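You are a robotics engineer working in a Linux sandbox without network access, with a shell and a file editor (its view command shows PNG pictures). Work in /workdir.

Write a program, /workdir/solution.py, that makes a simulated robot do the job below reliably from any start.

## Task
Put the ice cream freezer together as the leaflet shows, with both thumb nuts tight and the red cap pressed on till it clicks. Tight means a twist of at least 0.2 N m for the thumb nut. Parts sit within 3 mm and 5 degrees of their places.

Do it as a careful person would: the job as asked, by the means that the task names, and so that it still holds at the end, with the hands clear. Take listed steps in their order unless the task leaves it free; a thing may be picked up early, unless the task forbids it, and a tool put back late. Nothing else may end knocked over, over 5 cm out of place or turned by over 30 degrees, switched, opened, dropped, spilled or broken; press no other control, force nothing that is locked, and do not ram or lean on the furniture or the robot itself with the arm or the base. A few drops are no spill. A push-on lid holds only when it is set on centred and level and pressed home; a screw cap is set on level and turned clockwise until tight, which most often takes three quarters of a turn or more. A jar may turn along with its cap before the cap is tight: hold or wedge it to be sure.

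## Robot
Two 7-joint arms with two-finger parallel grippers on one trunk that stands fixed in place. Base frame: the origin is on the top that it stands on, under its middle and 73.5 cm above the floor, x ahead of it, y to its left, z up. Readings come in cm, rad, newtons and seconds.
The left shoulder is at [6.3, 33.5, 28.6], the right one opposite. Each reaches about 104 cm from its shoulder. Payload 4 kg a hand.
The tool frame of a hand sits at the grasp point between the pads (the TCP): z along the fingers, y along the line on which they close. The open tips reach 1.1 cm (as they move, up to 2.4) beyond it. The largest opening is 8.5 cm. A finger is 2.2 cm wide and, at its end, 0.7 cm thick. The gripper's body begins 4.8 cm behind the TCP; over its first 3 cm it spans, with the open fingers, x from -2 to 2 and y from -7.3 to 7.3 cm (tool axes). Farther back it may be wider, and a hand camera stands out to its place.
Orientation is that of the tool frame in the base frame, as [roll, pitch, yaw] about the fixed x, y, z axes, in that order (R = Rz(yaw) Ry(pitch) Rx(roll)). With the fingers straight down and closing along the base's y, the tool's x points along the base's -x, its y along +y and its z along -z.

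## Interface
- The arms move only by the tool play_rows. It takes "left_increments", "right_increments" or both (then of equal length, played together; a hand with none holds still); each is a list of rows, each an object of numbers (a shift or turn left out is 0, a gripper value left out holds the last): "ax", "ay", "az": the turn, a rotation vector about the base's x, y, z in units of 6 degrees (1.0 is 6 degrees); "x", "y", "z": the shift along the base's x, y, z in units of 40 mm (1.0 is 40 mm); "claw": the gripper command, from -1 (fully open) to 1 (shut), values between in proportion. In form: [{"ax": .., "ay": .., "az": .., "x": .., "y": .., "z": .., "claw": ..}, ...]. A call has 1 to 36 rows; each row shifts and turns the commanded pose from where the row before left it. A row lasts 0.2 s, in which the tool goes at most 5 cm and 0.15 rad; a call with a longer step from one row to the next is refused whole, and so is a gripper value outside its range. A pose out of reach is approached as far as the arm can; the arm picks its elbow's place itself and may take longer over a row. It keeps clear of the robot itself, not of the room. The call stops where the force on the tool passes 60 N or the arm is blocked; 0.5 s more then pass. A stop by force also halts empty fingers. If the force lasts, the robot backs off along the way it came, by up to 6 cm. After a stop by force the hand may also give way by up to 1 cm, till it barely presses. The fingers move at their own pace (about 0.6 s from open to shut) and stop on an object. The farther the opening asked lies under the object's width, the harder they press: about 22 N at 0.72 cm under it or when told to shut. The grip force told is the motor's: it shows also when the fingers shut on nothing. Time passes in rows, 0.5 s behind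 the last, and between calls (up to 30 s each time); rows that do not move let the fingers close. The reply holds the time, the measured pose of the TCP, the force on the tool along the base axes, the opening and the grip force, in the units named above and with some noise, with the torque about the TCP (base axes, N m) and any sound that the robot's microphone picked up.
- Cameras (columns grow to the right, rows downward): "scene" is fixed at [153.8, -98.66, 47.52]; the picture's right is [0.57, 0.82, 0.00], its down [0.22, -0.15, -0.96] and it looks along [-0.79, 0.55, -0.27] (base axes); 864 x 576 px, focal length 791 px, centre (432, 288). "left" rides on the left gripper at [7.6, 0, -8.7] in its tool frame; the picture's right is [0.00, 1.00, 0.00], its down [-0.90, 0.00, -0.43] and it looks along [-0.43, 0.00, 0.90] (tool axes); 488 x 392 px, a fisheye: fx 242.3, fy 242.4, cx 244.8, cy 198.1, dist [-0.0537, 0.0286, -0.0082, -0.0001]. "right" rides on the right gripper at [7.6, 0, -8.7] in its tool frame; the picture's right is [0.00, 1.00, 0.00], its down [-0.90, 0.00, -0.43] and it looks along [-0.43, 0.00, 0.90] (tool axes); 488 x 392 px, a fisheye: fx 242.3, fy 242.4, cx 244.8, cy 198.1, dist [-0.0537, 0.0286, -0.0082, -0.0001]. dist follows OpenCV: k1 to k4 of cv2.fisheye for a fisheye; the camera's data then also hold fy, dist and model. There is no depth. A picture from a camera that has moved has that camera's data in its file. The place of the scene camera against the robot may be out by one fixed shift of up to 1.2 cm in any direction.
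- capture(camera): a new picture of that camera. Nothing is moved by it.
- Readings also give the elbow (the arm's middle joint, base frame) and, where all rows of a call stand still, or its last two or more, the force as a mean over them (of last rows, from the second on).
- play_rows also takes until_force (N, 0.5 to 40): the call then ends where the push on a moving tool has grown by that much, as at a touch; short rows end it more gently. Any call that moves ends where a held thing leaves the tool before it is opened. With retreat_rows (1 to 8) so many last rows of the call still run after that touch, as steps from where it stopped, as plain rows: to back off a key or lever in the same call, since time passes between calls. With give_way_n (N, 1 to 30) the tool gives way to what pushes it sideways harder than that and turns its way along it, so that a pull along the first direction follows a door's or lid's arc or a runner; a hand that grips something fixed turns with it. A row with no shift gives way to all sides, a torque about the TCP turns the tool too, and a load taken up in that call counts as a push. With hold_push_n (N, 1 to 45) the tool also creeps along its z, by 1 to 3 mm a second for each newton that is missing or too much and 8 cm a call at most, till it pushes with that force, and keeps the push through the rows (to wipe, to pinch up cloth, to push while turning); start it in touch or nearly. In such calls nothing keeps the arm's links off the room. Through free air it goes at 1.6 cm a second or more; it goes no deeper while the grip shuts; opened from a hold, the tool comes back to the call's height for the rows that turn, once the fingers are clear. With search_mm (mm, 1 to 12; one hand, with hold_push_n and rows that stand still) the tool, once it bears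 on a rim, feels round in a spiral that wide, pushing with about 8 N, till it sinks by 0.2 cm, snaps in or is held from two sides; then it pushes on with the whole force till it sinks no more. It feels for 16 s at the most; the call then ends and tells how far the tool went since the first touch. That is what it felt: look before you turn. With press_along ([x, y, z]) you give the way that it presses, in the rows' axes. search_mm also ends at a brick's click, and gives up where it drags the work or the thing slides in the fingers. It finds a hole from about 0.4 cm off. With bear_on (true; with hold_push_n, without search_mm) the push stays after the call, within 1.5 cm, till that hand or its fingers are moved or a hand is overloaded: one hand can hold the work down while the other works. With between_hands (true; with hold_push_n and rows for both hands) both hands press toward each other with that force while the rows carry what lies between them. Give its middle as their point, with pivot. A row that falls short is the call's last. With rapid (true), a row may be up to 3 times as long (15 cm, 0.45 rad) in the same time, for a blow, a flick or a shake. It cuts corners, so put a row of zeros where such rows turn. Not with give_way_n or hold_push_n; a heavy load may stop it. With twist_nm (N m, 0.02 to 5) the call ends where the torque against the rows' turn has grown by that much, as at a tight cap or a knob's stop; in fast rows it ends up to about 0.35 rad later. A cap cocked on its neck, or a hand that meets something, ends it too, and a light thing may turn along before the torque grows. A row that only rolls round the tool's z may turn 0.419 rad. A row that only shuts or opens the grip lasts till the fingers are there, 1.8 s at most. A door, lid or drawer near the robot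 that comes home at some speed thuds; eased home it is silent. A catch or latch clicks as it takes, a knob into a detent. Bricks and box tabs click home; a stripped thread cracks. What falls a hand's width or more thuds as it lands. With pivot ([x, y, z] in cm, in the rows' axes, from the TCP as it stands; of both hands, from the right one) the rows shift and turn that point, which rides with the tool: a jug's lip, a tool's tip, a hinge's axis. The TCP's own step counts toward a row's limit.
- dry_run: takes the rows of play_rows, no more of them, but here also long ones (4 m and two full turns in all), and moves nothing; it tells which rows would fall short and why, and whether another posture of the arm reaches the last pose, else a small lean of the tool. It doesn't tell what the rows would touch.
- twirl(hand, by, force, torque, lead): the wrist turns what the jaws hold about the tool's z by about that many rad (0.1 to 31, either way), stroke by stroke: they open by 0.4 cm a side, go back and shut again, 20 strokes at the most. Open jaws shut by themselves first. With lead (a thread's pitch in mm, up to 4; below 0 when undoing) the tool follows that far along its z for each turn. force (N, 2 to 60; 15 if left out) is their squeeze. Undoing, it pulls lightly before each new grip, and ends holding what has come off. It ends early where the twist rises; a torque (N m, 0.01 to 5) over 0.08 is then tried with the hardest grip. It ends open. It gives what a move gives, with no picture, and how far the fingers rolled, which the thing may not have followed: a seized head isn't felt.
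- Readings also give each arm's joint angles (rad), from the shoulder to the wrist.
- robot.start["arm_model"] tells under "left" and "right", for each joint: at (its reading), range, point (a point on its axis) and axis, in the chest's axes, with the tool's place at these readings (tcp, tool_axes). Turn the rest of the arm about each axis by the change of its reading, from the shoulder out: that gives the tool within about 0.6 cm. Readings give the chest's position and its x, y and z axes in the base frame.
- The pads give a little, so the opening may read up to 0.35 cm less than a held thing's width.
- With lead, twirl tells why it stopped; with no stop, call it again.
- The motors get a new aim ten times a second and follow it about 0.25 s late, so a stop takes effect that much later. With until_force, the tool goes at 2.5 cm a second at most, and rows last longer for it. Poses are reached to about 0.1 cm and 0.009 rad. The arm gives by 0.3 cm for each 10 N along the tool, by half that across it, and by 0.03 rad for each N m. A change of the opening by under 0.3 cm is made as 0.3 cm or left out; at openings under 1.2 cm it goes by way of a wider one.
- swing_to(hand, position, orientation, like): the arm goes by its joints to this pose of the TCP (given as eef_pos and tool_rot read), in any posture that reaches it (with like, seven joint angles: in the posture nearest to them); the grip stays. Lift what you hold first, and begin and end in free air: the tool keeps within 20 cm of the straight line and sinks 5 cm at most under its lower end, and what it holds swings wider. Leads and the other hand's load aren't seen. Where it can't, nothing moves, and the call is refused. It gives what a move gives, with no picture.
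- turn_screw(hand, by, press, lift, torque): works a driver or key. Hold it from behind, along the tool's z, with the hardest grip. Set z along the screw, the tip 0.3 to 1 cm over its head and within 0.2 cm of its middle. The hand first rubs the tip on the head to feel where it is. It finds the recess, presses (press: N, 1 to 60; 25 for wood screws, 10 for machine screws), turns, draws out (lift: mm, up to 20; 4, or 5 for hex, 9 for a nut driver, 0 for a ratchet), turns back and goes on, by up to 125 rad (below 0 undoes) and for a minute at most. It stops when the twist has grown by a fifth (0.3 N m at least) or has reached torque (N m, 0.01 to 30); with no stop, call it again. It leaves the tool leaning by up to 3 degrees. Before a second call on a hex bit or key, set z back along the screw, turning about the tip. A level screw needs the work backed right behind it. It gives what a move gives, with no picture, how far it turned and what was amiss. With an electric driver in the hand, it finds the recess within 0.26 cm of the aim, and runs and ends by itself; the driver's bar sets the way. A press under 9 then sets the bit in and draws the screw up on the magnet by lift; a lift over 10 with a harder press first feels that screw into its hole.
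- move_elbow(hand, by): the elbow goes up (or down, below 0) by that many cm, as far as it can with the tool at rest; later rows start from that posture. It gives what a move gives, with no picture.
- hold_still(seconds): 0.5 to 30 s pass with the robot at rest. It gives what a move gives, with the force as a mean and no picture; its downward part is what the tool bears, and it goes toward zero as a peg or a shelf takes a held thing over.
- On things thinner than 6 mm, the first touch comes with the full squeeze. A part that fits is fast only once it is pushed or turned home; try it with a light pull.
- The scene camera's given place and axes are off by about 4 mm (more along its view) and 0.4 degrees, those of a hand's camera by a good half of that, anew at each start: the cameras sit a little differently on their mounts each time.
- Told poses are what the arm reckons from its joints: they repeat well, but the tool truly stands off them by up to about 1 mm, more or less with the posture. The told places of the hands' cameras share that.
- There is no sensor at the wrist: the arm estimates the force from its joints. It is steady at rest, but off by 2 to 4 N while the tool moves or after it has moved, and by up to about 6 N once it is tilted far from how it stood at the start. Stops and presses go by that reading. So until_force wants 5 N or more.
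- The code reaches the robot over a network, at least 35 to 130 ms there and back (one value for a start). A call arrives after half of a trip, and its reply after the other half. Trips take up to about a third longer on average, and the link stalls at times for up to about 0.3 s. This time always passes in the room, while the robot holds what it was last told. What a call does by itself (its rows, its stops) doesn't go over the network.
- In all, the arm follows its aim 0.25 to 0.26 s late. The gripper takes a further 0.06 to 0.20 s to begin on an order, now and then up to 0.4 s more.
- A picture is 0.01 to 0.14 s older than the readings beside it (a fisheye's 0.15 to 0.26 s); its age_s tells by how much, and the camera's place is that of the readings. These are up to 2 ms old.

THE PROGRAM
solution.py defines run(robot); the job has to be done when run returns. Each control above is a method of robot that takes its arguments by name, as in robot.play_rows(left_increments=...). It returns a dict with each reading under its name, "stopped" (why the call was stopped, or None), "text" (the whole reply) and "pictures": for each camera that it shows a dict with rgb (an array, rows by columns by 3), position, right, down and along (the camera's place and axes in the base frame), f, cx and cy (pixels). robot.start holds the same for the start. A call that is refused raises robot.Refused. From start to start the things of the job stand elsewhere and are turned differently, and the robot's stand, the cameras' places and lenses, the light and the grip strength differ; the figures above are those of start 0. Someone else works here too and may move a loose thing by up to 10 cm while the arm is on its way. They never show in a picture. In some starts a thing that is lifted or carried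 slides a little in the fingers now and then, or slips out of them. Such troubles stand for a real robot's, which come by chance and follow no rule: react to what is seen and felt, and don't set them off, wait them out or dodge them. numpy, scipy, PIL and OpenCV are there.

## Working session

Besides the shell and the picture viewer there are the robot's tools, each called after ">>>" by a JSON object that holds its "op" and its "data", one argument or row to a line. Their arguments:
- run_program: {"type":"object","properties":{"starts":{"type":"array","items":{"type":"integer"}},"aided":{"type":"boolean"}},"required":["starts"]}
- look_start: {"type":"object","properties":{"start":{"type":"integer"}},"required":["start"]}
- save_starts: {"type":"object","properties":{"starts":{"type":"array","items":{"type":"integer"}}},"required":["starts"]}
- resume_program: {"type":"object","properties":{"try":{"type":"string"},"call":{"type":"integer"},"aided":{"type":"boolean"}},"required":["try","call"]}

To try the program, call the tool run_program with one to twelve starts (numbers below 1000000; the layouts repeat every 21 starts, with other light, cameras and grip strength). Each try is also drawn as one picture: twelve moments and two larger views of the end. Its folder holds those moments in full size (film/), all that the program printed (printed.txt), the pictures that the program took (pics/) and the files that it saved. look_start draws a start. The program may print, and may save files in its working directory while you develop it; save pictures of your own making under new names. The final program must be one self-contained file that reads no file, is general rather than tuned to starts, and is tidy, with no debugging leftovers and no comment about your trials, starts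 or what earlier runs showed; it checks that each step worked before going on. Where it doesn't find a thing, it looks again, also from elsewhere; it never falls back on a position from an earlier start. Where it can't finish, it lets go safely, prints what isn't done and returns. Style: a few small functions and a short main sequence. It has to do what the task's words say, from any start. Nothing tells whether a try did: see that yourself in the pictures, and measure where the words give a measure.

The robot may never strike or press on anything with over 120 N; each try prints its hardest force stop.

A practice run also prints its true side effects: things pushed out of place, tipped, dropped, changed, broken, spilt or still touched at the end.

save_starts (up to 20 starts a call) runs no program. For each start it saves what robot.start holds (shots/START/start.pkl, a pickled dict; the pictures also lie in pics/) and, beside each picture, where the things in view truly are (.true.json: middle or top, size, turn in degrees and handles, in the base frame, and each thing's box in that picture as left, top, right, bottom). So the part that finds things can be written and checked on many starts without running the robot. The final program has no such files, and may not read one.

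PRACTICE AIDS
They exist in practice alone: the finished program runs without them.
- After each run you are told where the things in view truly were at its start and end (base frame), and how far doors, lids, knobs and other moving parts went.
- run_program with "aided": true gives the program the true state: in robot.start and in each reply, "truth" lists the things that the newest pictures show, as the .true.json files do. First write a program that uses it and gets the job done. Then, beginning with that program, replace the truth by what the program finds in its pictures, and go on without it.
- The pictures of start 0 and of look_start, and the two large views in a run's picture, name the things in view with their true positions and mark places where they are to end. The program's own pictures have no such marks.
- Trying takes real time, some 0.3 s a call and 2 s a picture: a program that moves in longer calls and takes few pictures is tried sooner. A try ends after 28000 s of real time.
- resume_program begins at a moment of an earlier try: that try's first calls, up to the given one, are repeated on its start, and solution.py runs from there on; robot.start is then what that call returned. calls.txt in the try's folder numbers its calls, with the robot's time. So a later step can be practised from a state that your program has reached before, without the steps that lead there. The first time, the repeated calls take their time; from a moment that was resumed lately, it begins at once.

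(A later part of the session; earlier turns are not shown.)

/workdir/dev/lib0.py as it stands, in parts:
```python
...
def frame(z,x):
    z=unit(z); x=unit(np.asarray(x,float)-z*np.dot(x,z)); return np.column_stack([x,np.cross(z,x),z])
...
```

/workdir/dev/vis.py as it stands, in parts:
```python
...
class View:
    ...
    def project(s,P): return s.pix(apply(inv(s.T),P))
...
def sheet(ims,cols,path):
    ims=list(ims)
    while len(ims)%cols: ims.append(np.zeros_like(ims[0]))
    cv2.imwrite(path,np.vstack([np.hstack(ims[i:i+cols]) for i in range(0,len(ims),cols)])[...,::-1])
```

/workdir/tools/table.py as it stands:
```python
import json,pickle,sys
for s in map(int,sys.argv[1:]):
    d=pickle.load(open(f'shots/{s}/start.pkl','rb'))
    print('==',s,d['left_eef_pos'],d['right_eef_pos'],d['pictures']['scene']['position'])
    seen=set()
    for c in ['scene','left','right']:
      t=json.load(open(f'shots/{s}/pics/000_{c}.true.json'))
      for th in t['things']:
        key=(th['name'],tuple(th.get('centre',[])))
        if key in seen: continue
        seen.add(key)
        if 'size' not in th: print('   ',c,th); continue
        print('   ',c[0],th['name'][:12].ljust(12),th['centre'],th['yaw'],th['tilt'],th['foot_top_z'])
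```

View /workdir/start0/pics/000_scene.png

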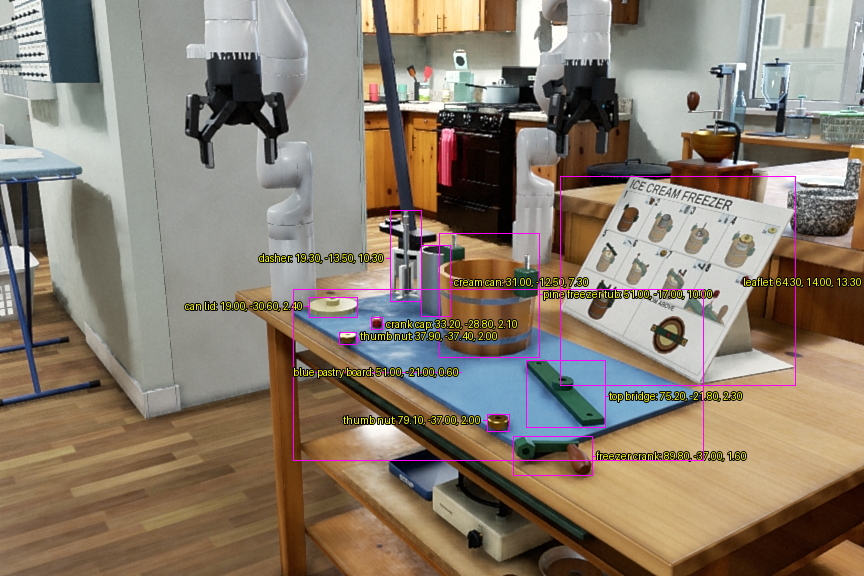

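```bash
cd /workdir; python tools/table.py 0 1 2 3 4 5 6 | cut -c1-110
```

```text
== 0 [54.31, 0.53, 33.93] [41.85, -56.27, 34.68] [153.8  -98.66  47.52]
    s pine freezer [51.0, -17.0, 10.0] 0.0 0 [1.2, 18.8]
    s cream can    [31.0, -12.5, 7.3] 179.0 0 [1.2, 13.4]
    s dasher       [19.3, -13.5, 10.3] 28.0 0 [1.2, 19.4]
    s can lid      [19.0, -30.6, 2.4] -67.0 0 [1.2, 3.5]
    s top bridge   [75.2, -21.8, 2.3] -21.0 0 [1.2, 3.4]
    s freezer cran [89.8, -37.0, 1.6] 66.0 95 [-0.3, 3.5]
    s thumb nut    [37.9, -37.4, 2.0] -167.0 0 [1.2, 2.7]
    s thumb nut    [79.1, -37.0, 2.0] -47.0 0 [1.2, 2.7]
    s crank cap    [33.2, -28.8, 2.1] -40.0 0 [1.2, 3.0]
    s leaflet      [64.3, 14.0, 13.3] -12.0 0 [0.0, 26.5]
    s blue pastry  [51.0, -21.0, 0.6] 0.0 0 [0.0, 1.2]
== 1 [54.35, 1.37, 33.41] [44.93, -54.83, 35.08] [129.33 -38.86  61.46]
    s pine freezer [48.1, -16.5, 10.0] 0.0 0 [1.2, 18.8]
    s cream can    [29.5, -10.2, 7.3] 97.0 0 [1.2, 13.4]
    s dasher       [-3.3, -15.8, 2.0] 100.0 100 [-4.4, 8.4]
    s can lid      [19.2, -31.0, 2.4] 0.0 0 [1.2, 3.5]
    s top bridge   [71.9, -23.9, 2.3] 0.0 0 [1.2, 3.4]
    s freezer cran [71.5, -31.8, 4.1] -54.0 0 [1.2, 6.9]
    s thumb nut    [44.0, -33.1, 2.0] 119.0 0 [1.2, 2.7]
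    s thumb nut    [50.6, -34.7, 2.0] 66.0 0 [1.2, 2.7]
    s crank cap    [57.4, -28.9, 2.1] 67.0 0 [1.2, 3.0]
    s leaflet      [69.3, 13.1, 13.3] -4.0 0 [0.0, 26.5]
    s blue pastry  [48.1, -20.5, 0.6] 0.0 0 [0.0, 1.2]
== 2 [54.32, -1.61, 32.09] [42.49, -47.55, 35.98] [136.31 -58.51  57.28]
    s pine freezer [50.0, -15.7, 10.0] 0.0 0 [1.2, 18.8]
    s cream can    [30.3, -15.9, 7.3] -87.0 0 [1.2, 13.4]
    s dasher       [0.2, -13.7, 2.0] 98.0 100 [-4.4, 8.4]
    s can lid      [54.1, -34.3, 2.4] -43.0 0 [1.2, 3.5]
    s top bridge   [73.8, -23.2, 2.3] 0.0 0 [1.2, 3.4]
    s freezer cran [73.0, -14.1, 4.1] -81.0 0 [1.2, 6.9]
    s thumb nut    [87.2, -27.7, 1.0] -2.0 25 [-0.2, 2.3]
    s thumb nut    [39.0, -35.6, 2.0] -13.0 0 [1.2, 2.7]
    s crank cap    [34.8, -30.0, 2.1] 54.0 0 [1.2, 3.0]
    s blue pastry  [50.0, -19.7, 0.6] 0.0 0 [0.0, 1.2]
    s leaflet      [79.4, 13.0, 13.3] 7.0 0 [0.0, 26.5]
== 3 [54.28, 0.86, 28.14] [41.8, -52.72, 34.3] [116.28 -91.88  57.96]
    s pine freezer [48.6, -24.1, 10.0] 83.0 0 [1.2, 18.8]
    s cream can    [32.2, -10.1, 7.3] -3.0 0 [1.2, 13.4]
    s dasher       [1.5, -22.3, 2.0] -93.0 100 [-4.4, 8.4]
    s can lid      [22.0, -31.3, 2.4] 0.0 0 [1.2, 3.5]
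    s top bridge   [74.8, -18.5, 2.3] -143.0 0 [1.2, 3.4]
    s freezer cran [64.9, -34.3, 4.1] -132.0 0 [1.2, 6.9]
    s thumb nut    [81.5, -38.6, 1.1] -46.0 27 [-0.4, 2.5]
    s thumb nut    [90.3, -33.1, 0.8] -143.0 0 [0.0, 1.5]
    s crank cap    [32.6, -27.4, 2.1] -179.0 0 [1.2, 3.0]
    s leaflet      [78.0, 14.4, 13.3] -8.0 0 [0.0, 26.5]
    s blue pastry  [51.0, -21.0, 0.6] 0.0 0 [0.0, 1.2]
== 4 [54.32, -2.37, 33.55] [42.63, -45.12, 33.92] [ -0.98 -99.65  45.66]
    s pine freezer [52.9, -14.6, 10.0] 1.0 0 [1.2, 18.8]
    s cream can    [49.5, -29.1, 7.3] -88.0 0 [1.2, 13.4]
    s dasher       [27.7, -17.2, 10.3] -52.0 0 [1.2, 19.4]
    s can lid      [20.2, -33.3, 2.2] -142.0 11 [0.1, 4.4]
    s top bridge   [76.8, -21.8, 2.3] 1.0 0 [1.2, 3.4]
    s freezer cran [91.7, -31.2, 1.8] 54.0 91 [-0.3, 3.9]
    s thumb nut    [74.0, -36.4, 1.3] 87.0 90 [0.0, 2.6]
    s thumb nut    [57.9, -34.1, 2.0] -108.0 0 [1.2, 2.7]
    s crank cap    [37.8, -25.5, 2.1] -174.0 0 [1.2, 3.0]
    s blue pastry  [52.9, -18.6, 0.6] 1.0 0 [0.0, 1.2]
    s leaflet      [74.3, 16.3, 13.3] 7.0 0 [0.0, 26.5]
== 5 [45.77, 4.53, 37.47] [34.86, -29.96, 34.91] [144.18 -87.97  68.24]
    s pine freezer [64.0, -11.6, 10.0] 4.0 0 [1.2, 18.8]
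    s cream can    [38.9, -20.6, 7.3] 153.0 0 [1.2, 13.4]
    s dasher       [26.8, -8.1, 10.3] 150.0 0 [1.2, 19.4]
    s can lid      [16.4, -23.5, 2.4] 180.0 0 [1.2, 3.5]
    s top bridge   [73.3, -25.4, 2.3] -2.0 0 [1.2, 3.4]
    s freezer cran [81.7, -36.3, 4.1] -92.0 0 [1.2, 6.9]
    s thumb nut    [62.5, -39.5, 1.3] -111.0 90 [0.0, 2.6]
    s thumb nut    [56.9, -33.5, 2.0] 164.0 0 [1.2, 2.7]
    s crank cap    [41.9, -29.1, 2.1] -20.0 0 [1.2, 3.0]
    s leaflet      [66.5, 15.5, 13.3] -16.0 0 [0.0, 26.5]
    s blue pastry  [49.6, -21.0, 0.6] -2.0 0 [0.0, 1.2]
    scene {'name': 'mill crank', 'centre': [43.0, 45.9, 39.7], 'handles': [[43.0, 43.5, 40.8]], 'moves': 'turn
== 6 [45.98, 0.98, 38.21] [42.24, -52.23, 38.55] [132.21 -79.79  39.27]
    s pine freezer [50.4, -16.6, 10.0] -2.0 0 [1.2, 18.8]
    s cream can    [31.3, -19.4, 7.3] -2.0 0 [1.2, 13.4]
    s dasher       [29.7, -6.3, 10.3] 171.0 0 [1.2, 19.4]
    s can lid      [10.7, -16.0, 1.8] -120.0 8 [-0.2, 3.9]
    s top bridge   [75.5, -24.9, 2.3] 161.0 0 [1.2, 3.4]
    s freezer cran [90.4, -35.5, 1.3] -79.0 84 [-0.6, 3.2]
    s thumb nut    [65.8, -36.9, 2.0] 51.0 0 [1.2, 2.7]
    s thumb nut    [51.2, -38.2, 1.2] 130.0 45 [-0.6, 3.0]
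    s crank cap    [45.5, -31.0, 2.1] 74.0 0 [1.2, 3.0]
    s leaflet      [75.0, 12.9, 13.3] 1.0 0 [0.0, 26.5]
    s blue pastry  [50.3, -20.6, 0.6] -2.0 0 [0.0, 1.2]
```

```bash
mkdir -p /workdir/src && cd /workdir/src && cat > a_geometry.py <<'EOF'
"""Assemble the ice cream freezer with the right arm and its hand camera.

Every part is found by its colours, measured by fitting its edges in several
pictures, stood upright if need be, and lowered into place by sight and touch.
Lengths are in cm, angles in rad, and poses are 4 x 4 matrices in the base frame.
"""
from functools import lru_cache
from itertools import product

import cv2
import numpy as np
from scipy.spatial.transform import Rotation

X, Y, Z = np.eye(3)


class Trouble(Exception):
    """A step did not go as planned; the text says how."""


# ---------------------------------------------------------------- geometry

def unit(v):
    v = np.asarray(v, float)
    return v / np.maximum(np.linalg.norm(v, axis=-1, keepdims=True), 1e-12)


def pose(place=(0, 0, 0), axes=np.eye(3)):
    """One pose or a stack of poses from places and rotation matrices."""
    place = np.asarray(place, float)
    T = np.zeros(np.broadcast_shapes(place.shape[:-1], axes.shape[:-2]) + (4, 4))
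    T[..., :3, :3], T[..., :3, 3], T[..., 3, 3] = axes, place, 1
    return T


def turn(vector):
    """The pose that turns about the origin by a rotation vector."""
    return pose(axes=Rotation.from_rotvec(vector).as_matrix())


def nudge(step):
    """The pose for a shift and a rotation vector, given as six numbers."""
    return pose(step[..., :3]) @ turn(step[..., 3:])


def step_of(T):
    return np.concatenate([T[..., :3, 3], Rotation.from_matrix(T[..., :3, :3]).as_rotvec()], -1)


def inverse(T):
    return np.linalg.inv(T)


def apply(T, points):
    return points @ T[..., :3, :3].swapaxes(-1, -2) + T[..., None, :3, 3]


def tilt_of(T):
    return np.arccos(np.clip(T[..., 2, 2], -1, 1))


def yaw_of(T):
    return np.arctan2(T[..., 1, 0], T[..., 0, 0])


def level(T):
    """The pose turned upright by the shortest way."""
    axis = unit(np.cross(T[:3, 2], Z) + 1e-9 * T[:3, 0])
    return pose(T[:3, 3], (turn(axis * tilt_of(T)) @ T)[:3, :3])


def line(start, end, count):
    """Poses along the straight way from one pose to another."""
    share = np.linspace(0, 1, count)[:, None]
    axes = (turn(share * step_of(end @ inverse(start))[3:]) @ start)[:, :3, :3]
    return pose(start[:3, 3] + share * (end - start)[:3, 3], axes)


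def around(count, start=0.0):
    return start + 2 * np.pi * np.arange(count) / count


# ---------------------------------------------------------------- shapes

def lathe(profile, sides=32, x=0.0, start=0.0):
    """The corner rings of a round or many-sided body from (radius, height) pairs."""
    return np.array([[(x + r * np.cos(a), r * np.sin(a), z) for a in around(sides, start)] for r, z in profile])


def rod(radius, bottom, top, **options):
    return lathe([(radius, bottom), (radius, top)], **options)


def box(x0, x1, y0, y1, bottom, top):
    (x0, x1), (y0, y1) = sorted((x0, x1)), sorted((y0, y1))
    return np.array([[(x0, y0, z), (x1, y0, z), (x1, y1, z), (x0, y1, z)] for z in (bottom, top)], float)


class Hull:
    """A convex body spanned by level rings of corners."""

    def __init__(self, rings):
        ends = np.broadcast_to(rings[[0, -1]].mean(1, keepdims=True), (2,) + rings.shape[1:])
        self.grid = np.concatenate([ends[:1], rings, ends[1:]])
        self.beside = np.roll(self.grid, -1, 1)
        self.normals = unit(np.cross(self.beside[1:] - self.grid[:-1], self.grid[1:] - self.beside[:-1]))
        planes = np.dstack([self.normals, -(self.normals * self.grid[1:]).sum(2)]).reshape(-1, 4)
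        self.planes = np.unique(planes.round(5), axis=0)

    def distance(self, points):
        return (points @ self.planes[:, :3].T + self.planes[:, 3]).max(-1)

    def crossing(self, starts, ways):
        """Where rays enter and leave the body; they miss it if they leave first."""
        slope = ways @ self.planes[:, :3].T + 1e-9
        at = -(starts @ self.planes[:, :3].T + self.planes[:, 3]) / slope
        return np.where(slope < 0, at, 0).max(1), np.where(slope > 0, at, np.inf).min(1)

    def edges(self, facing=1):
        """Each edge's two ends and the normals of its two faces; a bore's walls face inward."""
        normals = self.normals.copy()
        normals[1:-1] *= facing
        rims = self.grid[1:-1], self.beside[1:-1], normals[:-1], normals[1:]
        ribs = self.grid[1:-2], self.grid[2:-1], np.roll(normals, 1, 1)[1:-1], normals[1:-1]
        return np.concatenate([np.stack(kind, 2).reshape(-1, 4, 3) for kind in (rims, ribs)])

    def scatter(self, density, rng):
        """Points strewn evenly over the surface, and their normals."""
        a, b, c, d = self.grid[:-1], self.beside[:-1], self.beside[1:], self.grid[1:]
        corners = np.concatenate([np.stack(three, 2).reshape(-1, 3, 3) for three in ((a, b, c), (a, c, d))])
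        area = np.linalg.norm(np.cross(*(corners[:, 1:] - corners[:, :1]).swapaxes(0, 1)), axis=1).cumsum() / 2
        chosen = np.searchsorted(area, np.arange(0.5, area[-1] * density) / density)
        points = np.einsum("nk,nkd->nd", rng.dirichlet([1, 1, 1], len(chosen)), corners[chosen])
        return points, np.tile(self.normals.reshape(-1, 3), (2, 1))[chosen]


class Body:
    """Convex solids, each given as (colour, rings) or (colour, rings, rings of its bore)."""

    def __init__(self, *solids):
        self.solids = [(colour, Hull(rings), Hull(bore[0]) if bore else None) for colour, rings, *bore in solids]
        self.corners = np.concatenate([solid[1].reshape(-1, 3) for solid in solids])
        self.middle = (self.corners.min(0) + self.corners.max(0)) / 2
        self.radius = np.linalg.norm(self.corners - self.middle, axis=1).max()

    def distance(self, points):
        """How far points lie outside the material, at least; below zero inside it."""
        return np.min([np.maximum(hull.distance(points), -bore.distance(points)) if bore else hull.distance(points)
                       for _, hull, bore in self.solids], axis=0)

    def hides(self, points, eye):
        """Which points the body hides from an eye."""
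        hidden = np.zeros(len(points), bool)
        for _, hull, bore in self.solids:
            enter, leave = hull.crossing(points, eye - points)
            hit = enter < np.minimum(leave, 1)
            if bore:
                free_from, free_to = bore.crossing(points, eye - points)
                hit &= (free_from > enter + 1e-4) | (free_to < np.minimum(leave, 1) - 1e-4)
            hidden |= hit
        return hidden


class Shape(Body):
    """A body with points along its edges and on its surface, to be matched with pictures."""

    def __init__(self, *solids):
        super().__init__(*solids)
        self._trace_edges(spacing=np.clip(self.radius / 35, 0.1, 0.6))
        self._cover_surface(density=np.clip(150 / self.radius ** 2, 0.3, 30))
        self.cloud = np.concatenate([self.skin, self.edge[self.sharp][::2]])

    def _trace_edges(self, spacing):
        edges = np.concatenate([body.edges(facing) for _, hull, bore in self.solids
                                for body, facing in ((hull, 1), (bore, -1)) if body])
        counts = np.ceil(np.linalg.norm(edges[:, 1] - edges[:, 0], axis=1) / spacing).astype(int)
        share = np.concatenate([(np.arange(n) + 0.5) / n for n in counts])[:, None]
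        start, end, left, right = np.repeat(edges, counts, axis=0).swapaxes(0, 1)
        points = start + share * (end - start)
        bare = self.distance(points + 0.04 * unit(left + right)) > 0
        self.edge, self.tangent = points[bare], unit(end - start)[bare]
        self.faces = np.stack([left, right])[:, bare]
        self.sharp = (left * right).sum(1)[bare] < 0.8

    def _cover_surface(self, density):
        rng, rows = np.random.default_rng(0), []
        for colour, hull, bore in self.solids:
            for body, facing in ((hull, 1), (bore, -1)) if bore else ((hull, 1),):
                points, normals = body.scatter(density, rng)
                rows.append(np.column_stack([points, facing * normals, np.full(len(points), colour)]))
        rows = rng.permutation(np.concatenate(rows))
        outside, inside = (self.distance(rows[:, :3] + side * rows[:, 3:6]) for side in (0.02, -0.02))
        rows = rows[(outside > 0) & (inside < 0)]
        self.skin, self.normal, self.colour = rows[:, :3], rows[:, 3:6], rows[:, 6].astype(int)
        self.area = len(rows) / density


EOF
cat > b_parts.py <<'EOF'
# ---------------------------------------------------------------- the parts and the hand

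BLUE, WOOD, PINE, GREEN, RED, BRASS, CREAM, STEEL, WHITE, BROWN, BLACK = range(11)
STUD_X = 9.9


def paddle(half, top, across=False):
    """One open frame of the dasher."""
    bars = [(-half, half, top - 0.78, top), (half - 0.78, half, 0, top), (-half, 0.78 - half, 0, top),
            (-3.66, 3.66, 0, 0.78)]
    return [(WHITE, box(-0.38, 0.38, a, b, low, high) if across else box(a, b, -0.38, 0.38, low, high))
            for a, b, low, high in bars]


BOARD = Shape((BLUE, box(-36, 36, -16.5, 16.5, 0, 1.2)))
TUB = Shape((PINE, lathe([(7.6, 0), (8.58, 13.05)], 16), lathe([(6.8, 1.4), (7.66, 13.05)], 16)),
            *[(GREEN, box(side * 8.46, side * 11.34, -1.42, 1.42, 10.9, 15.1)) for side in (1, -1)],
            *[(STEEL, rod(0.38, 15.1, 17.6, sides=16, x=side * STUD_X)) for side in (1, -1)])
CAN = Shape((STEEL, rod(4.32, 0, 12.2), rod(3.97, 0.4, 12.2)))
DASHER = Shape((STEEL, rod(0.53, 0, 15.6, sides=16)), (STEEL, rod(0.49, 15.6, 17.25, sides=6, start=np.pi / 2)),
               (STEEL, rod(0.34, 17.25, 18.2, sides=16)), *paddle(3.66, 9.13), *paddle(2.39, 6.9, across=True))
LID = Shape((CREAM, rod(4.77, 0, 1.09), rod(4.4, 0, 0.8)), (CREAM, rod(1.37, 1.09, 2.3), rod(0.57, 1.09, 2.3)))
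BRIDGE = Shape(*[(GREEN, box(0, side * 11.3, -1.6, 1.6, 0, 0.93), rod(0.5, 0, 0.93, x=side * STUD_X)) for side in (1, -1)],
               (GREEN, rod(1.52, 0.93, 2.2), rod(0.59, 0.93, 2.2)))
NUT = Shape((BRASS, rod(0.85, 0, 0.45), rod(0.37, 0, 0.45)), (BRASS, rod(1.33, 0.45, 1.5), rod(0.37, 0.45, 1.5)))
CRANK = Shape((GREEN, rod(1.26, 0, 1.74, sides=6, start=np.pi / 2), rod(0.5, 0, 1.74, sides=6, start=np.pi / 2)),
              (GREEN, box(1.0, 6.96, -0.61, 0.61, 0, 0.7)),
              (BROWN, lathe([(0.54, 0.7), (0.9, 2.8), (1.1, 4.2), (1.03, 5.1), (0.7, 5.7)], 24, x=6.1)))
CAP = Shape((RED, lathe([(0.98, 0), (0.98, 1.37), (0.59, 1.8)]), rod(0.38, 0, 1.0)))

CAMERA = np.array([7.6, 0, -8.7])
FULL_OPENING = 8.5


def tip_reach(opening):
    """How far the finger tips stand beyond the TCP; they swing on an arc."""
    return np.sqrt(5.715 ** 2 - max(3.76 - (FULL_OPENING - opening) / 2, 0) ** 2) - 3.27


@lru_cache(None)
def hand_body(opening):
    """The fingers, gripper, camera and wrist in the tool frame."""
    inner, tip = opening / 2, tip_reach(opening)
    finger = [(1.1, inner, inner + 0.7, tip - 3.75, tip), (1.1, inner + 0.7, inner + 1.25, tip - 4.4, tip - 0.6),
              (1.9, inner, max(inner + 3.3, 6.3), -10, tip - 4)]
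    solids = [box(-half, half, side * a, side * b, back, front) for half, a, b, back, front in finger for side in (1, -1)]
    solids += [box(-2, 2, -4.2, 4.2, -10, -4.8), box(-5.6, 6.4, -2, 2, -12, -8.3), box(3.5, 9.7, -4.5, 4.5, -17.5, -9.2),
               rod(4.0, -17, -10, sides=8), rod(5.2, -36, -17, sides=8)]
    return Body(*[(BLACK, rings) for rings in solids])


EOF
cd /workdir; python - <<'EOF'
import pickle, numpy as np
np.set_printoptions(precision=3,suppress=True,linewidth=150)
d=pickle.load(open('shots/0/start.pkl','rb'))
m=d['arm_model']['right']
for k in m: print(k,np.array(m[k]))
print(d.keys()); print({k:v for k,v in d['pictures']['right'].items() if k!='rgb'})
import json
for s in (0,5,11):
    t=json.load(open(f'shots/{s}/pics/000_scene.true.json'))
    print([ (x['name'],x.get('size')) for x in t['things']])
print(t['things'][0])
EOF
```

```text
at [-0.219  0.288  0.499  1.417 -0.137  1.471 -2.426]
range [[-3.054  3.054]
 [-2.199  2.199]
 [-3.054  3.054]
 [ 0.035  2.531]
 [-3.054  3.054]
 [-2.042  2.042]
 [-3.054  3.054]]
point [[  6.   -33.   -12.83]
 [  5.88 -33.52   0.  ]
 [ 11.57 -35.45  20.18]
 [ 17.8  -36.26  40.26]
 [ 33.87 -49.38  38.1 ]
 [ 41.84 -56.27  37.05]
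 [ 41.85 -56.27  20.3 ]]
axis [[ 0.     0.     1.   ]
 [ 0.218  0.976  0.   ]
 [-0.277  0.062 -0.959]
 [ 0.639  0.757 -0.136]
 [-0.751  0.652  0.1  ]
 [ 0.656  0.755 -0.   ]
 [ 0.     0.     1.   ]]
slides [False False False False False False False]
tcp [ 41.85 -56.27   6.1 ]
tool_axes [[-1.    -0.001  0.   ]
 [-0.001  1.    -0.   ]
 [ 0.    -0.    -1.   ]]
dict_keys(['stopped', 'text', 'time_s', 'left_eef_pos', 'left_tool_rot', 'left_contact_force', 'left_wrist_torque', 'left_grip_width', 'left_gripper_force', 'left_joint angles', 'left_elbow', 'right_eef_pos', 'right_tool_rot', 'right_contact_force', 'right_wrist_torque', 'right_grip_width', 'right_gripper_force', 'right_joint angles', 'right_elbow', 'chest position', 'chest axes', 'pictures', 'arm_model'])
{'position': array([ 34.27, -56.3 ,  43.3 ]), 'right': array([-0.002,  1.   , -0.   ]), 'down': array([0.903, 0.002, 0.43 ]), 'along': array([ 0.43 ,  0.001, -0.903]), 'f': 242.3, 'cx': 244.8, 'cy': 198.1, 'fy': 242.4, 'dist': array([-0.054,  0.029, -0.008, -0.   ]), 'model': 'fisheye', 'age_s': 0.195}
[('pine freezer tub', [22.8, 16.9, 17.6]), ('cream can', [8.4, 8.4, 12.2]), ('dasher', [7.4, 7.3, 18.2]), ('can lid', [9.3, 9.3, 2.3]), ('top bridge', [22.6, 3.2, 2.2]), ('freezer crank', [8.4, 2.5, 5.7]), ('thumb nut', [2.6, 2.6, 1.5]), ('thumb nut', [2.6, 2.6, 1.5]), ('crank cap', [2.0, 2.0, 1.8]), ('leaflet', [42.0, 19.3, 26.5]), ('blue pastry board', [72.0, 33.0, 1.2])]
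[('pine freezer tub', [22.8, 16.9, 17.6]), ('cream can', [8.4, 8.4, 12.2]), ('dasher', [7.4, 7.3, 18.2]), ('can lid', [9.3, 9.3, 2.3]), ('top bridge', [22.6, 3.2, 2.2]), ('freezer crank', [8.4, 2.5, 5.7]), ('thumb nut', [2.6, 2.6, 1.5]), ('thumb nut', [2.6, 2.6, 1.5]), ('crank cap', [2.0, 2.0, 1.8]), ('leaflet', [42.0, 19.3, 26.5]), ('blue pastry board', [72.0, 33.0, 1.2]), ('mill crank', None)]
[('pine freezer tub', [22.8, 16.9, 17.6]), ('cream can', [8.4, 8.4, 12.2]), ('dasher', [7.4, 7.3, 18.2]), ('can lid', [9.3, 9.3, 2.3]), ('top bridge', [22.6, 3.2, 2.2]), ('freezer crank', [8.4, 2.5, 5.7]), ('thumb nut', [2.6, 2.6, 1.5]), ('thumb nut', [2.6, 2.6, 1.5]), ('crank cap', [2.0, 2.0, 1.8]), ('blue pastry board', [72.0, 33.0, 1.2]), ('leaflet', [42.0, 19.3, 26.5]), ('mill crank', None)]
{'name': 'pine freezer tub', 'centre': [50.6, -16.5, 10.0], 'size': [22.8, 16.9, 17.6], 'yaw': -1.0, 'tilt': 0, 'foot_top_z': [1.2, 18.8], 'box': [356, 213, 454, 342]}
```

```bash
cd /workdir; python - <<'EOF'
import cv2, numpy as np
ims=[cv2.imread(f'shots/{s}/pics/000_scene.png') for s in (1,19,20,3)]
ims=[cv2.resize(i,None,fx=0.9,fy=0.9) for i in ims]
cv2.imwrite('tmp/a.png',np.vstack([np.hstack(ims[:2]),np.hstack(ims[2:])]))
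EOF
```

```text
(no output)
```

View /workdir/tmp/a.png

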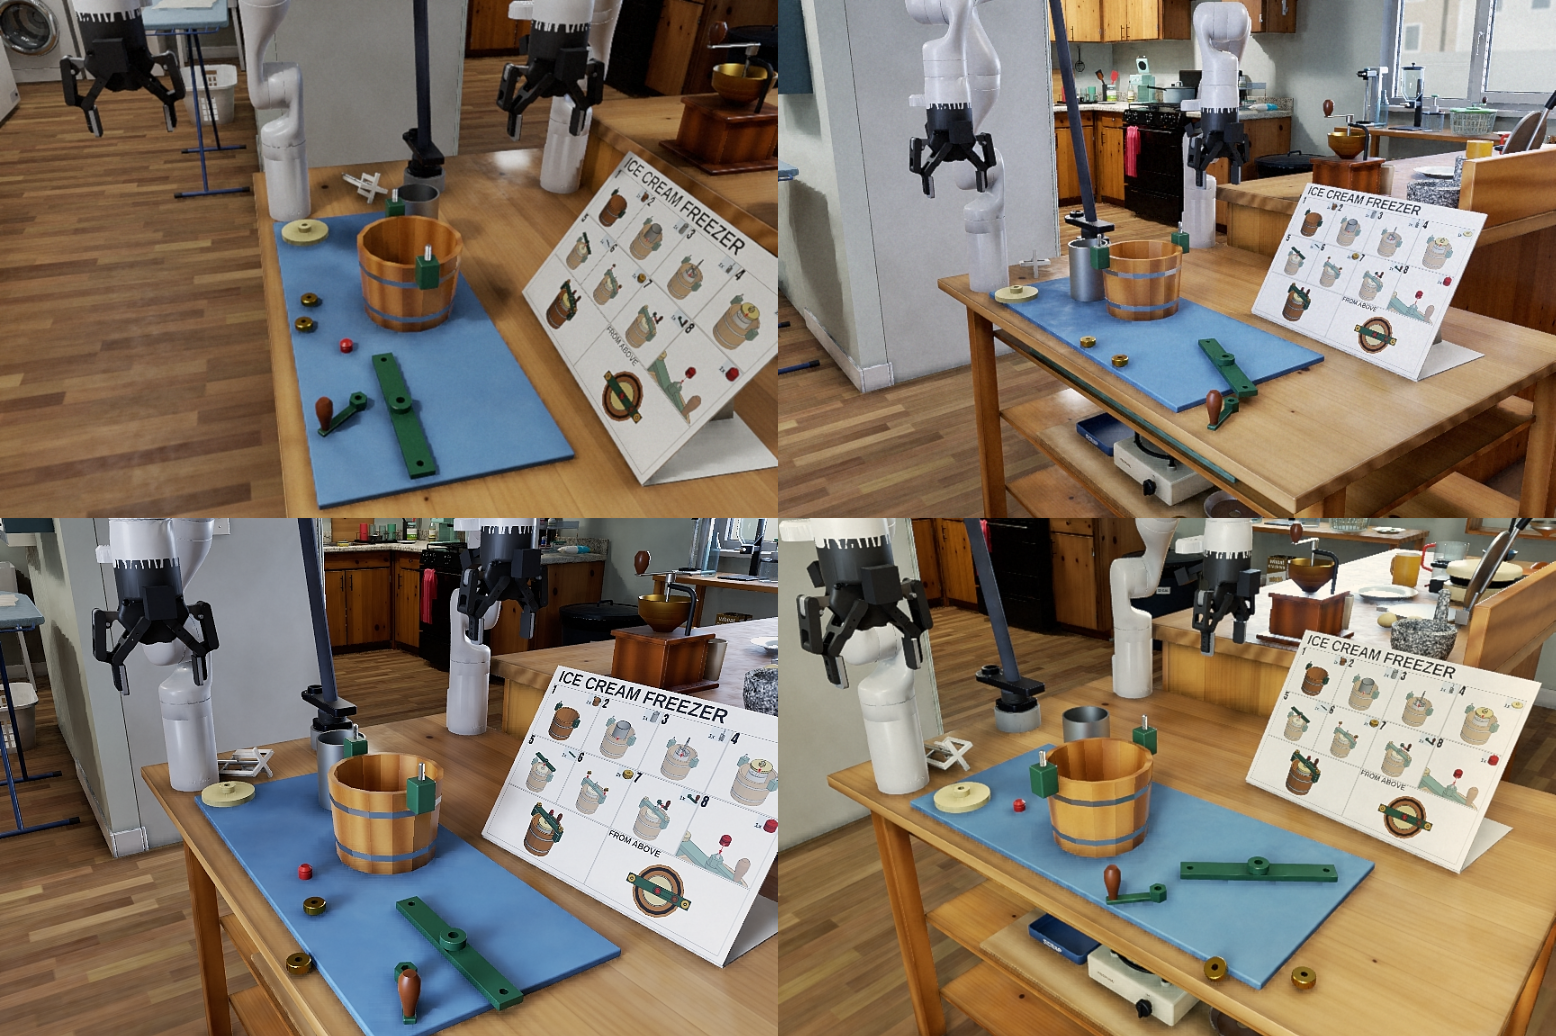

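```bash
cd /workdir; python - <<'EOF'
import sys; sys.path.insert(0,'dev')
from vis import *
ims=[]
for s in (0,1,3,4,19,20,7,12):
    d=pickle.load(open(f'shots/{s}/start.pkl','rb')); v=View(d['pictures']['scene'])
    print(s,d['chest position'],d['chest axes'],d['arm_model']['right']['point'][0],v.T[:3,3])
    im=v.rgb.copy()
    for z in range(0,81,10):
        for x in (0,):
            c=v.project(np.array([x,0,z],float)); cv2.circle(im,(int(c[0]),int(c[1])),2,(255,0,255),-1)
    c=v.project(np.array([0,0,25.]))
    M=np.array([[1.5,0,190-1.5*c[0]],[0,1.5,250-1.5*c[1]]])
    ims.append(cv2.warpAffine(im,M,(380,500)))
sheet(ims,4,'tmp/a.png')
EOF
```

```text
0 [-0.01, -0.0, 28.58] [[1.0, 0.0, 0.0], [0.0, 1.0, 0.0], [0.0, 0.0, 1.0]] [6.0, -33.0, -12.83] [153.8  -98.66  47.52]
1 [0.01, 0.01, 28.57] [[1.0, 0.0, 0.0], [0.0, 1.0, 0.0], [0.0, 0.0, 1.0]] [6.0, -33.0, -12.83] [129.33 -38.86  61.46]
3 [0.0, 0.02, 28.59] [[1.0, 0.0004, 0.0], [-0.0004, 1.0, 0.0], [0.0, 0.0, 1.0]] [6.0, -33.0, -12.83] [116.28 -91.88  57.96]
4 [0.02, 0.0, 28.59] [[1.0, 0.0004, 0.0], [-0.0004, 1.0, 0.0], [0.0, 0.0, 1.0]] [6.0, -33.0, -12.83] [ -0.98 -99.65  45.66]
19 [-0.01, 0.0, 28.58] [[1.0, 0.0, 0.0], [0.0, 1.0, 0.0], [0.0, 0.0, 1.0]] [6.0, -33.0, -12.83] [162.23 -98.65  50.63]
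20 [-0.01, 0.0, 28.56] [[1.0, 0.0004, 0.0], [-0.0004, 1.0, 0.0], [0.0, 0.0, 1.0]] [6.0, -33.0, -12.83] [133.45 -62.97  50.91]
7 [0.0, -0.01, 28.58] [[1.0, 0.0, 0.0], [0.0, 1.0, 0.0], [0.0, 0.0, 1.0]] [6.0, -33.0, -12.83] [124.18 -72.29  55.93]
12 [-0.01, 0.01, 28.57] [[1.0, 0.0, 0.0], [0.0, 1.0, 0.0], [0.0, 0.0, 1.0]] [6.0, -33.0, -12.83] [124.81 -68.6   39.84]
```

View /workdir/tmp/a.png

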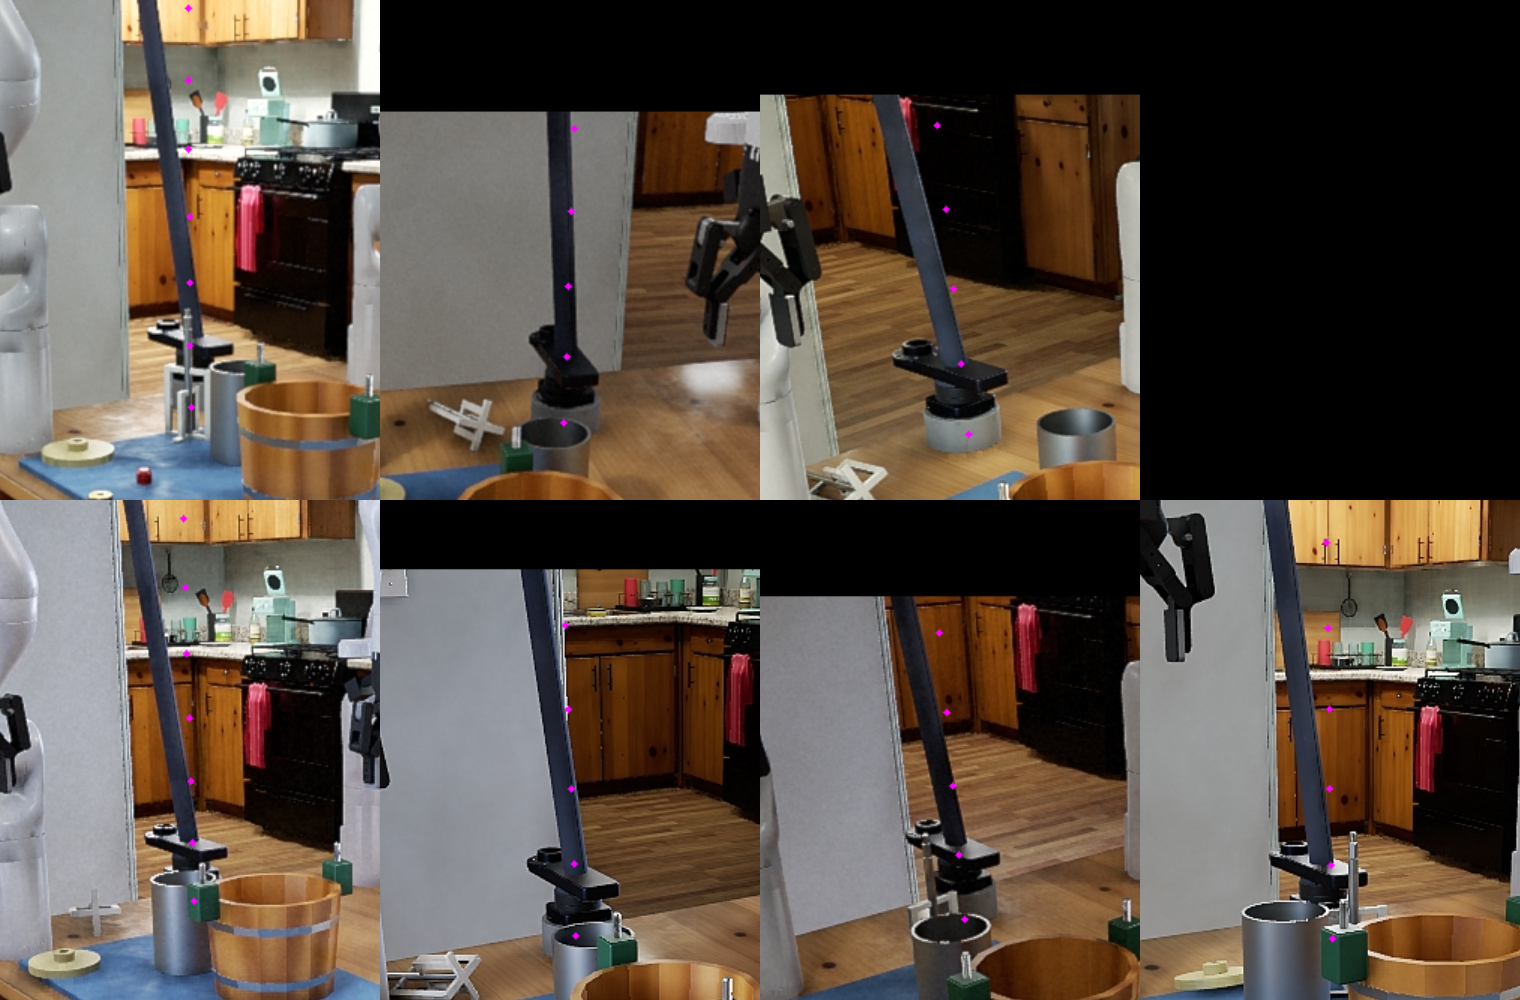

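```bash
cd /workdir/src && python - <<'EOF'
s=open('b_parts.py').read()
s=s.replace("""    return np.sqrt(5.715 ** 2 - max(3.76 - (FULL_OPENING - opening) / 2, 0) ** 2) - 3.27
""","""    return min(np.sqrt(5.715 ** 2 - (opening / 2 - 0.49) ** 2) - 3.2, 2.44)
""")
s=s.replace("""
CAMERA = np""","""MAST = Shape((BLACK, box(-12, 8.5, -5, 5, 0, 12)), (BLACK, box(-14, 2, -2.5, 2.5, 12, 70)))
PEDESTAL = Shape((WHITE, rod(5, 0, 20, sides=16)))

CAMERA = np""")
open('b_parts.py','w').write(s)
EOF
cat > d_arm.py <<'EOF'
# ---------------------------------------------------------------- the arm

UPPER_ARM, FOREARM, HAND_LENGTH, WRIST_OFFSET = 42.08, 31.43, 30.95, 2.46
JOINT_MARGIN = np.array([0.1, 0.1, 0.1, 0.06, 0.1, 0.08, 0.2])


class Arm:
    """One arm: its readings, its kinematics and its plain moves."""

    def __init__(self, robot, side):
        self.robot, self.side, self.reply = robot, side, robot.start
        model = robot.start["arm_model"][side]
        chest = pose(robot.start["chest position"], np.transpose(robot.start["chest axes"]))
        self.zero, self.limits = np.array(model["at"]), np.array(model["range"])
        self.pivots, self.axes = apply(chest, np.array(model["point"])), unit(model["axis"]) @ chest[:3, :3].T
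        self.home = chest @ pose(model["tcp"], Rotation.from_matrix(np.transpose(model["tool_axes"])).as_matrix())
        self.shoulder = np.append(self.pivots[0, :2], self.pivots[1, 2])

    def read(self, name):
        return np.array(self.reply[f"{self.side}_{name}"], float)

    @property
    def tool(self):
        return pose(self.read("eef_pos"), Rotation.from_euler("xyz", self.read("tool_rot")).as_matrix())

    @property
    def opening(self):
        return float(self.read("grip_width"))

    def tool_at(self, joints):
        T = np.eye(4)
        for pivot, axis, angle in zip(self.pivots, self.axes, (joints - self.zero).T):
            T = T @ pose(pivot) @ turn(np.multiply.outer(angle, axis)) @ pose(-pivot)
        return T @ self.home

    def posture(self, tools):
        """The joint angles, with the elbow up, that reach tool poses."""
        x, y, z = np.moveaxis(tools[..., :3, 3] - HAND_LENGTH * tools[..., :3, 2] - self.shoulder, -1, 0)
        out = np.sqrt(np.maximum(x * x + y * y - WRIST_OFFSET ** 2, 1))
        pan = np.arctan2(y, x) + np.arctan2(WRIST_OFFSET, out)
        elbow = np.arccos(np.clip((out ** 2 + z ** 2 - UPPER_ARM ** 2 - FOREARM ** 2) / (2 * UPPER_ARM * FOREARM), -1, 1))
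        lift = np.arctan2(out, z) - np.arctan2(FOREARM * np.sin(elbow), UPPER_ARM + FOREARM * np.cos(elbow))
        M = turn(-np.multiply.outer(lift + elbow, Y)) @ turn(-np.multiply.outer(pan, Z)) @ tools
        side = np.where(M[..., 0, 2] < -0.5 * np.abs(M[..., 1, 2]), -1, 1)
        roll = -np.arctan2(side * M[..., 1, 2], side * M[..., 0, 2])
        spin = np.arctan2(side * M[..., 2, 1], side * M[..., 2, 0])
        return np.stack([pan, lift, 0 * pan, elbow, roll, side * tilt_of(M), spin], -1)

    def strain(self, tools):
        """How awkward tool poses are for the arm: 0 at ease, infinite out of reach."""
        joints = self.posture(tools)
        room = np.minimum(joints - self.limits[:, 0], self.limits[:, 1] - joints) - JOINT_MARGIN
        room[..., 3] = np.minimum(room[..., 3], joints[..., 3] - 0.3)
        locked_wrist = np.exp(-(joints[..., 5] / 0.3) ** 2)
        cost = np.exp(-np.abs(room) / 0.2).sum(-1) + 2 * locked_wrist + 0.04 * (joints[..., [4, 6]] ** 2).sum(-1)
        return np.where((room > 0).all(-1), cost, np.inf)

    def call(self, control, **arguments):
        """Use one of the robot's controls; returns why it was stopped, or an empty text."""
        try:
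            self.reply = getattr(self.robot, control)(**arguments)
        except self.robot.Refused as refusal:
            raise Trouble(f"{control} was refused: {refusal}") from refusal
        return self.reply["stopped"] or ""

    def play(self, rows, **options):
        for first in range(0, len(rows), 36):
            stopped = self.call("play_rows", **{f"{self.side}_increments": rows[first:first + 36]}, **options)
            if stopped:
                return stopped
        return ""

    def move(self, goal, stride=3.0, **options):
        """Go straight to a pose in rows of the given length; returns why it was stopped, if it was."""
        shift, spin = (goal - self.tool)[:3, 3], step_of(goal @ inverse(self.tool))[3:]
        count = int(max(np.linalg.norm(shift) / stride, np.linalg.norm(spin) / 0.1)) + 1
        values = np.concatenate([shift / 4, np.degrees(spin) / 6]) / count
        return self.play([dict(zip(("x", "y", "z", "ax", "ay", "az"), values.tolist()))] * count, **options)

    def shift(self, by, **options):
        return self.move(pose(by) @ self.tool, **options)

    def swing(self, goal):
        angles = Rotation.from_matrix(goal[:3, :3]).as_euler("xyz")
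        return self.call("swing_to", hand=self.side, position=goal[:3, 3].tolist(), orientation=angles.tolist(),
                         like=self.posture(goal).tolist())

    def grip(self, opening):
        self.play([{"claw": float(np.clip(1 - 2 * opening / FULL_OPENING, -1, 1))}])


EOF
cd /workdir; cat > tools/build.py <<'EOF'
import glob,sys
src=''.join(open(f).read() for f in sorted(glob.glob('/workdir/src/[a-z]_*.py')))
open('/workdir/dev/core.py','w').write(src.rstrip('\n')+'\n')
if len(sys.argv)>1: open('/workdir/solution.py','w').write(src.rstrip('\n')+'\n')
print(src.count('\n'),'lines')
EOF
python tools/build.py; python - <<'EOF'
import sys,time; sys.path.insert(0,'dev')
t=time.time()
from core import *
import pickle
print(time.time()-t)
np.set_printoptions(precision=3,suppress=True,linewidth=150)
for n in 'BOARD TUB CAN DASHER LID BRIDGE NUT CRANK CAP MAST PEDESTAL'.split():
    s=globals()[n]; print(n,len(s.edge),s.sharp.sum(),len(s.skin),len(s.cloud),s.area,s.radius,s.middle,[len(h.planes) for _,h,_ in s.solids])
class R: start=pickle.load(open('shots/0/start.pkl','rb'))
a=Arm(R,'right')
rng=np.random.default_rng(0)
q=np.column_stack([rng.uniform(-1,2,2000),rng.uniform(0,1.4,2000),np.zeros(2000),rng.uniform(.4,2.4,2000),rng.uniform(-1.5,1.5,2000),rng.uniform(0.2,2,2000),rng.uniform(-2.9,2.9,2000)])
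T=a.tool_at(q); q2=a.posture(T); print(np.percentile(abs(q2-q),[50,90,99],axis=0)); print(np.percentile(np.linalg.norm((a.tool_at(q2)-T)[:,:3,3],axis=1),[50,90,99]))
print(a.posture(a.tool),a.strain(a.tool),tip_reach(8.5),tip_reach(5),tip_reach(3.2))
EOF
```

```text
341 lines
0.24936270713806152
BOARD 708 708 1501 1855 5003.333333333334 39.60568141062593 [0.  0.  0.6] [6]
TUB 1892 640 1392 1712 1699.3387520000006 13.532124740778887 [0.  0.  8.8] [18, 6, 6, 18, 18]
CAN 4032 384 1995 2187 743.10292 7.474784277823675 [0.  0.  6.1] [34]
DASHER 2004 1116 349 907 224.1743333333333 9.81580358401695 [0.  0.  9.1] [18, 8, 18, 6, 6, 6, 6, 6, 6, 6, 6]
LID 1792 768 1324 1708 212.50553066666671 4.906668931158898 [0.   0.   1.15] [34, 34]
BRIDGE 1012 564 248 530 217.34720000000002 11.465600725648875 [0.  0.  1.1] [6, 6, 34]
NUT 1408 384 746 938 24.866666666666667 1.526892268629323 [0.   0.   0.75] [34, 34]
CRANK 1595 563 450 732 77.11609869469864 5.07004597923591 [3.054 0.    2.85 ] [8, 6, 98]
CAP 1184 224 535 647 17.833333333333332 1.3305637902783918 [0.  0.  0.9] [66]
MAST 754 754 1077 1454 3590.0 37.10205519913958 [-2.75  0.   35.  ] [6, 6]
PEDESTAL 1232 224 933 1045 777.5 11.180339887498949 [ 0.  0. 10.] [18]
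[[0.057 0.001 0.    0.003 0.036 0.023 0.032]
 [0.086 0.002 0.    0.004 0.091 0.051 0.081]
 [0.108 0.003 0.    0.006 0.194 0.072 0.198]]
[2.583 2.593 2.597]
[-0.518  0.275 -0.     1.405 -0.001  1.461 -2.624] 0.6774596919483407 1.1039081077550899 2.1498714937837526 2.406168477668148
```

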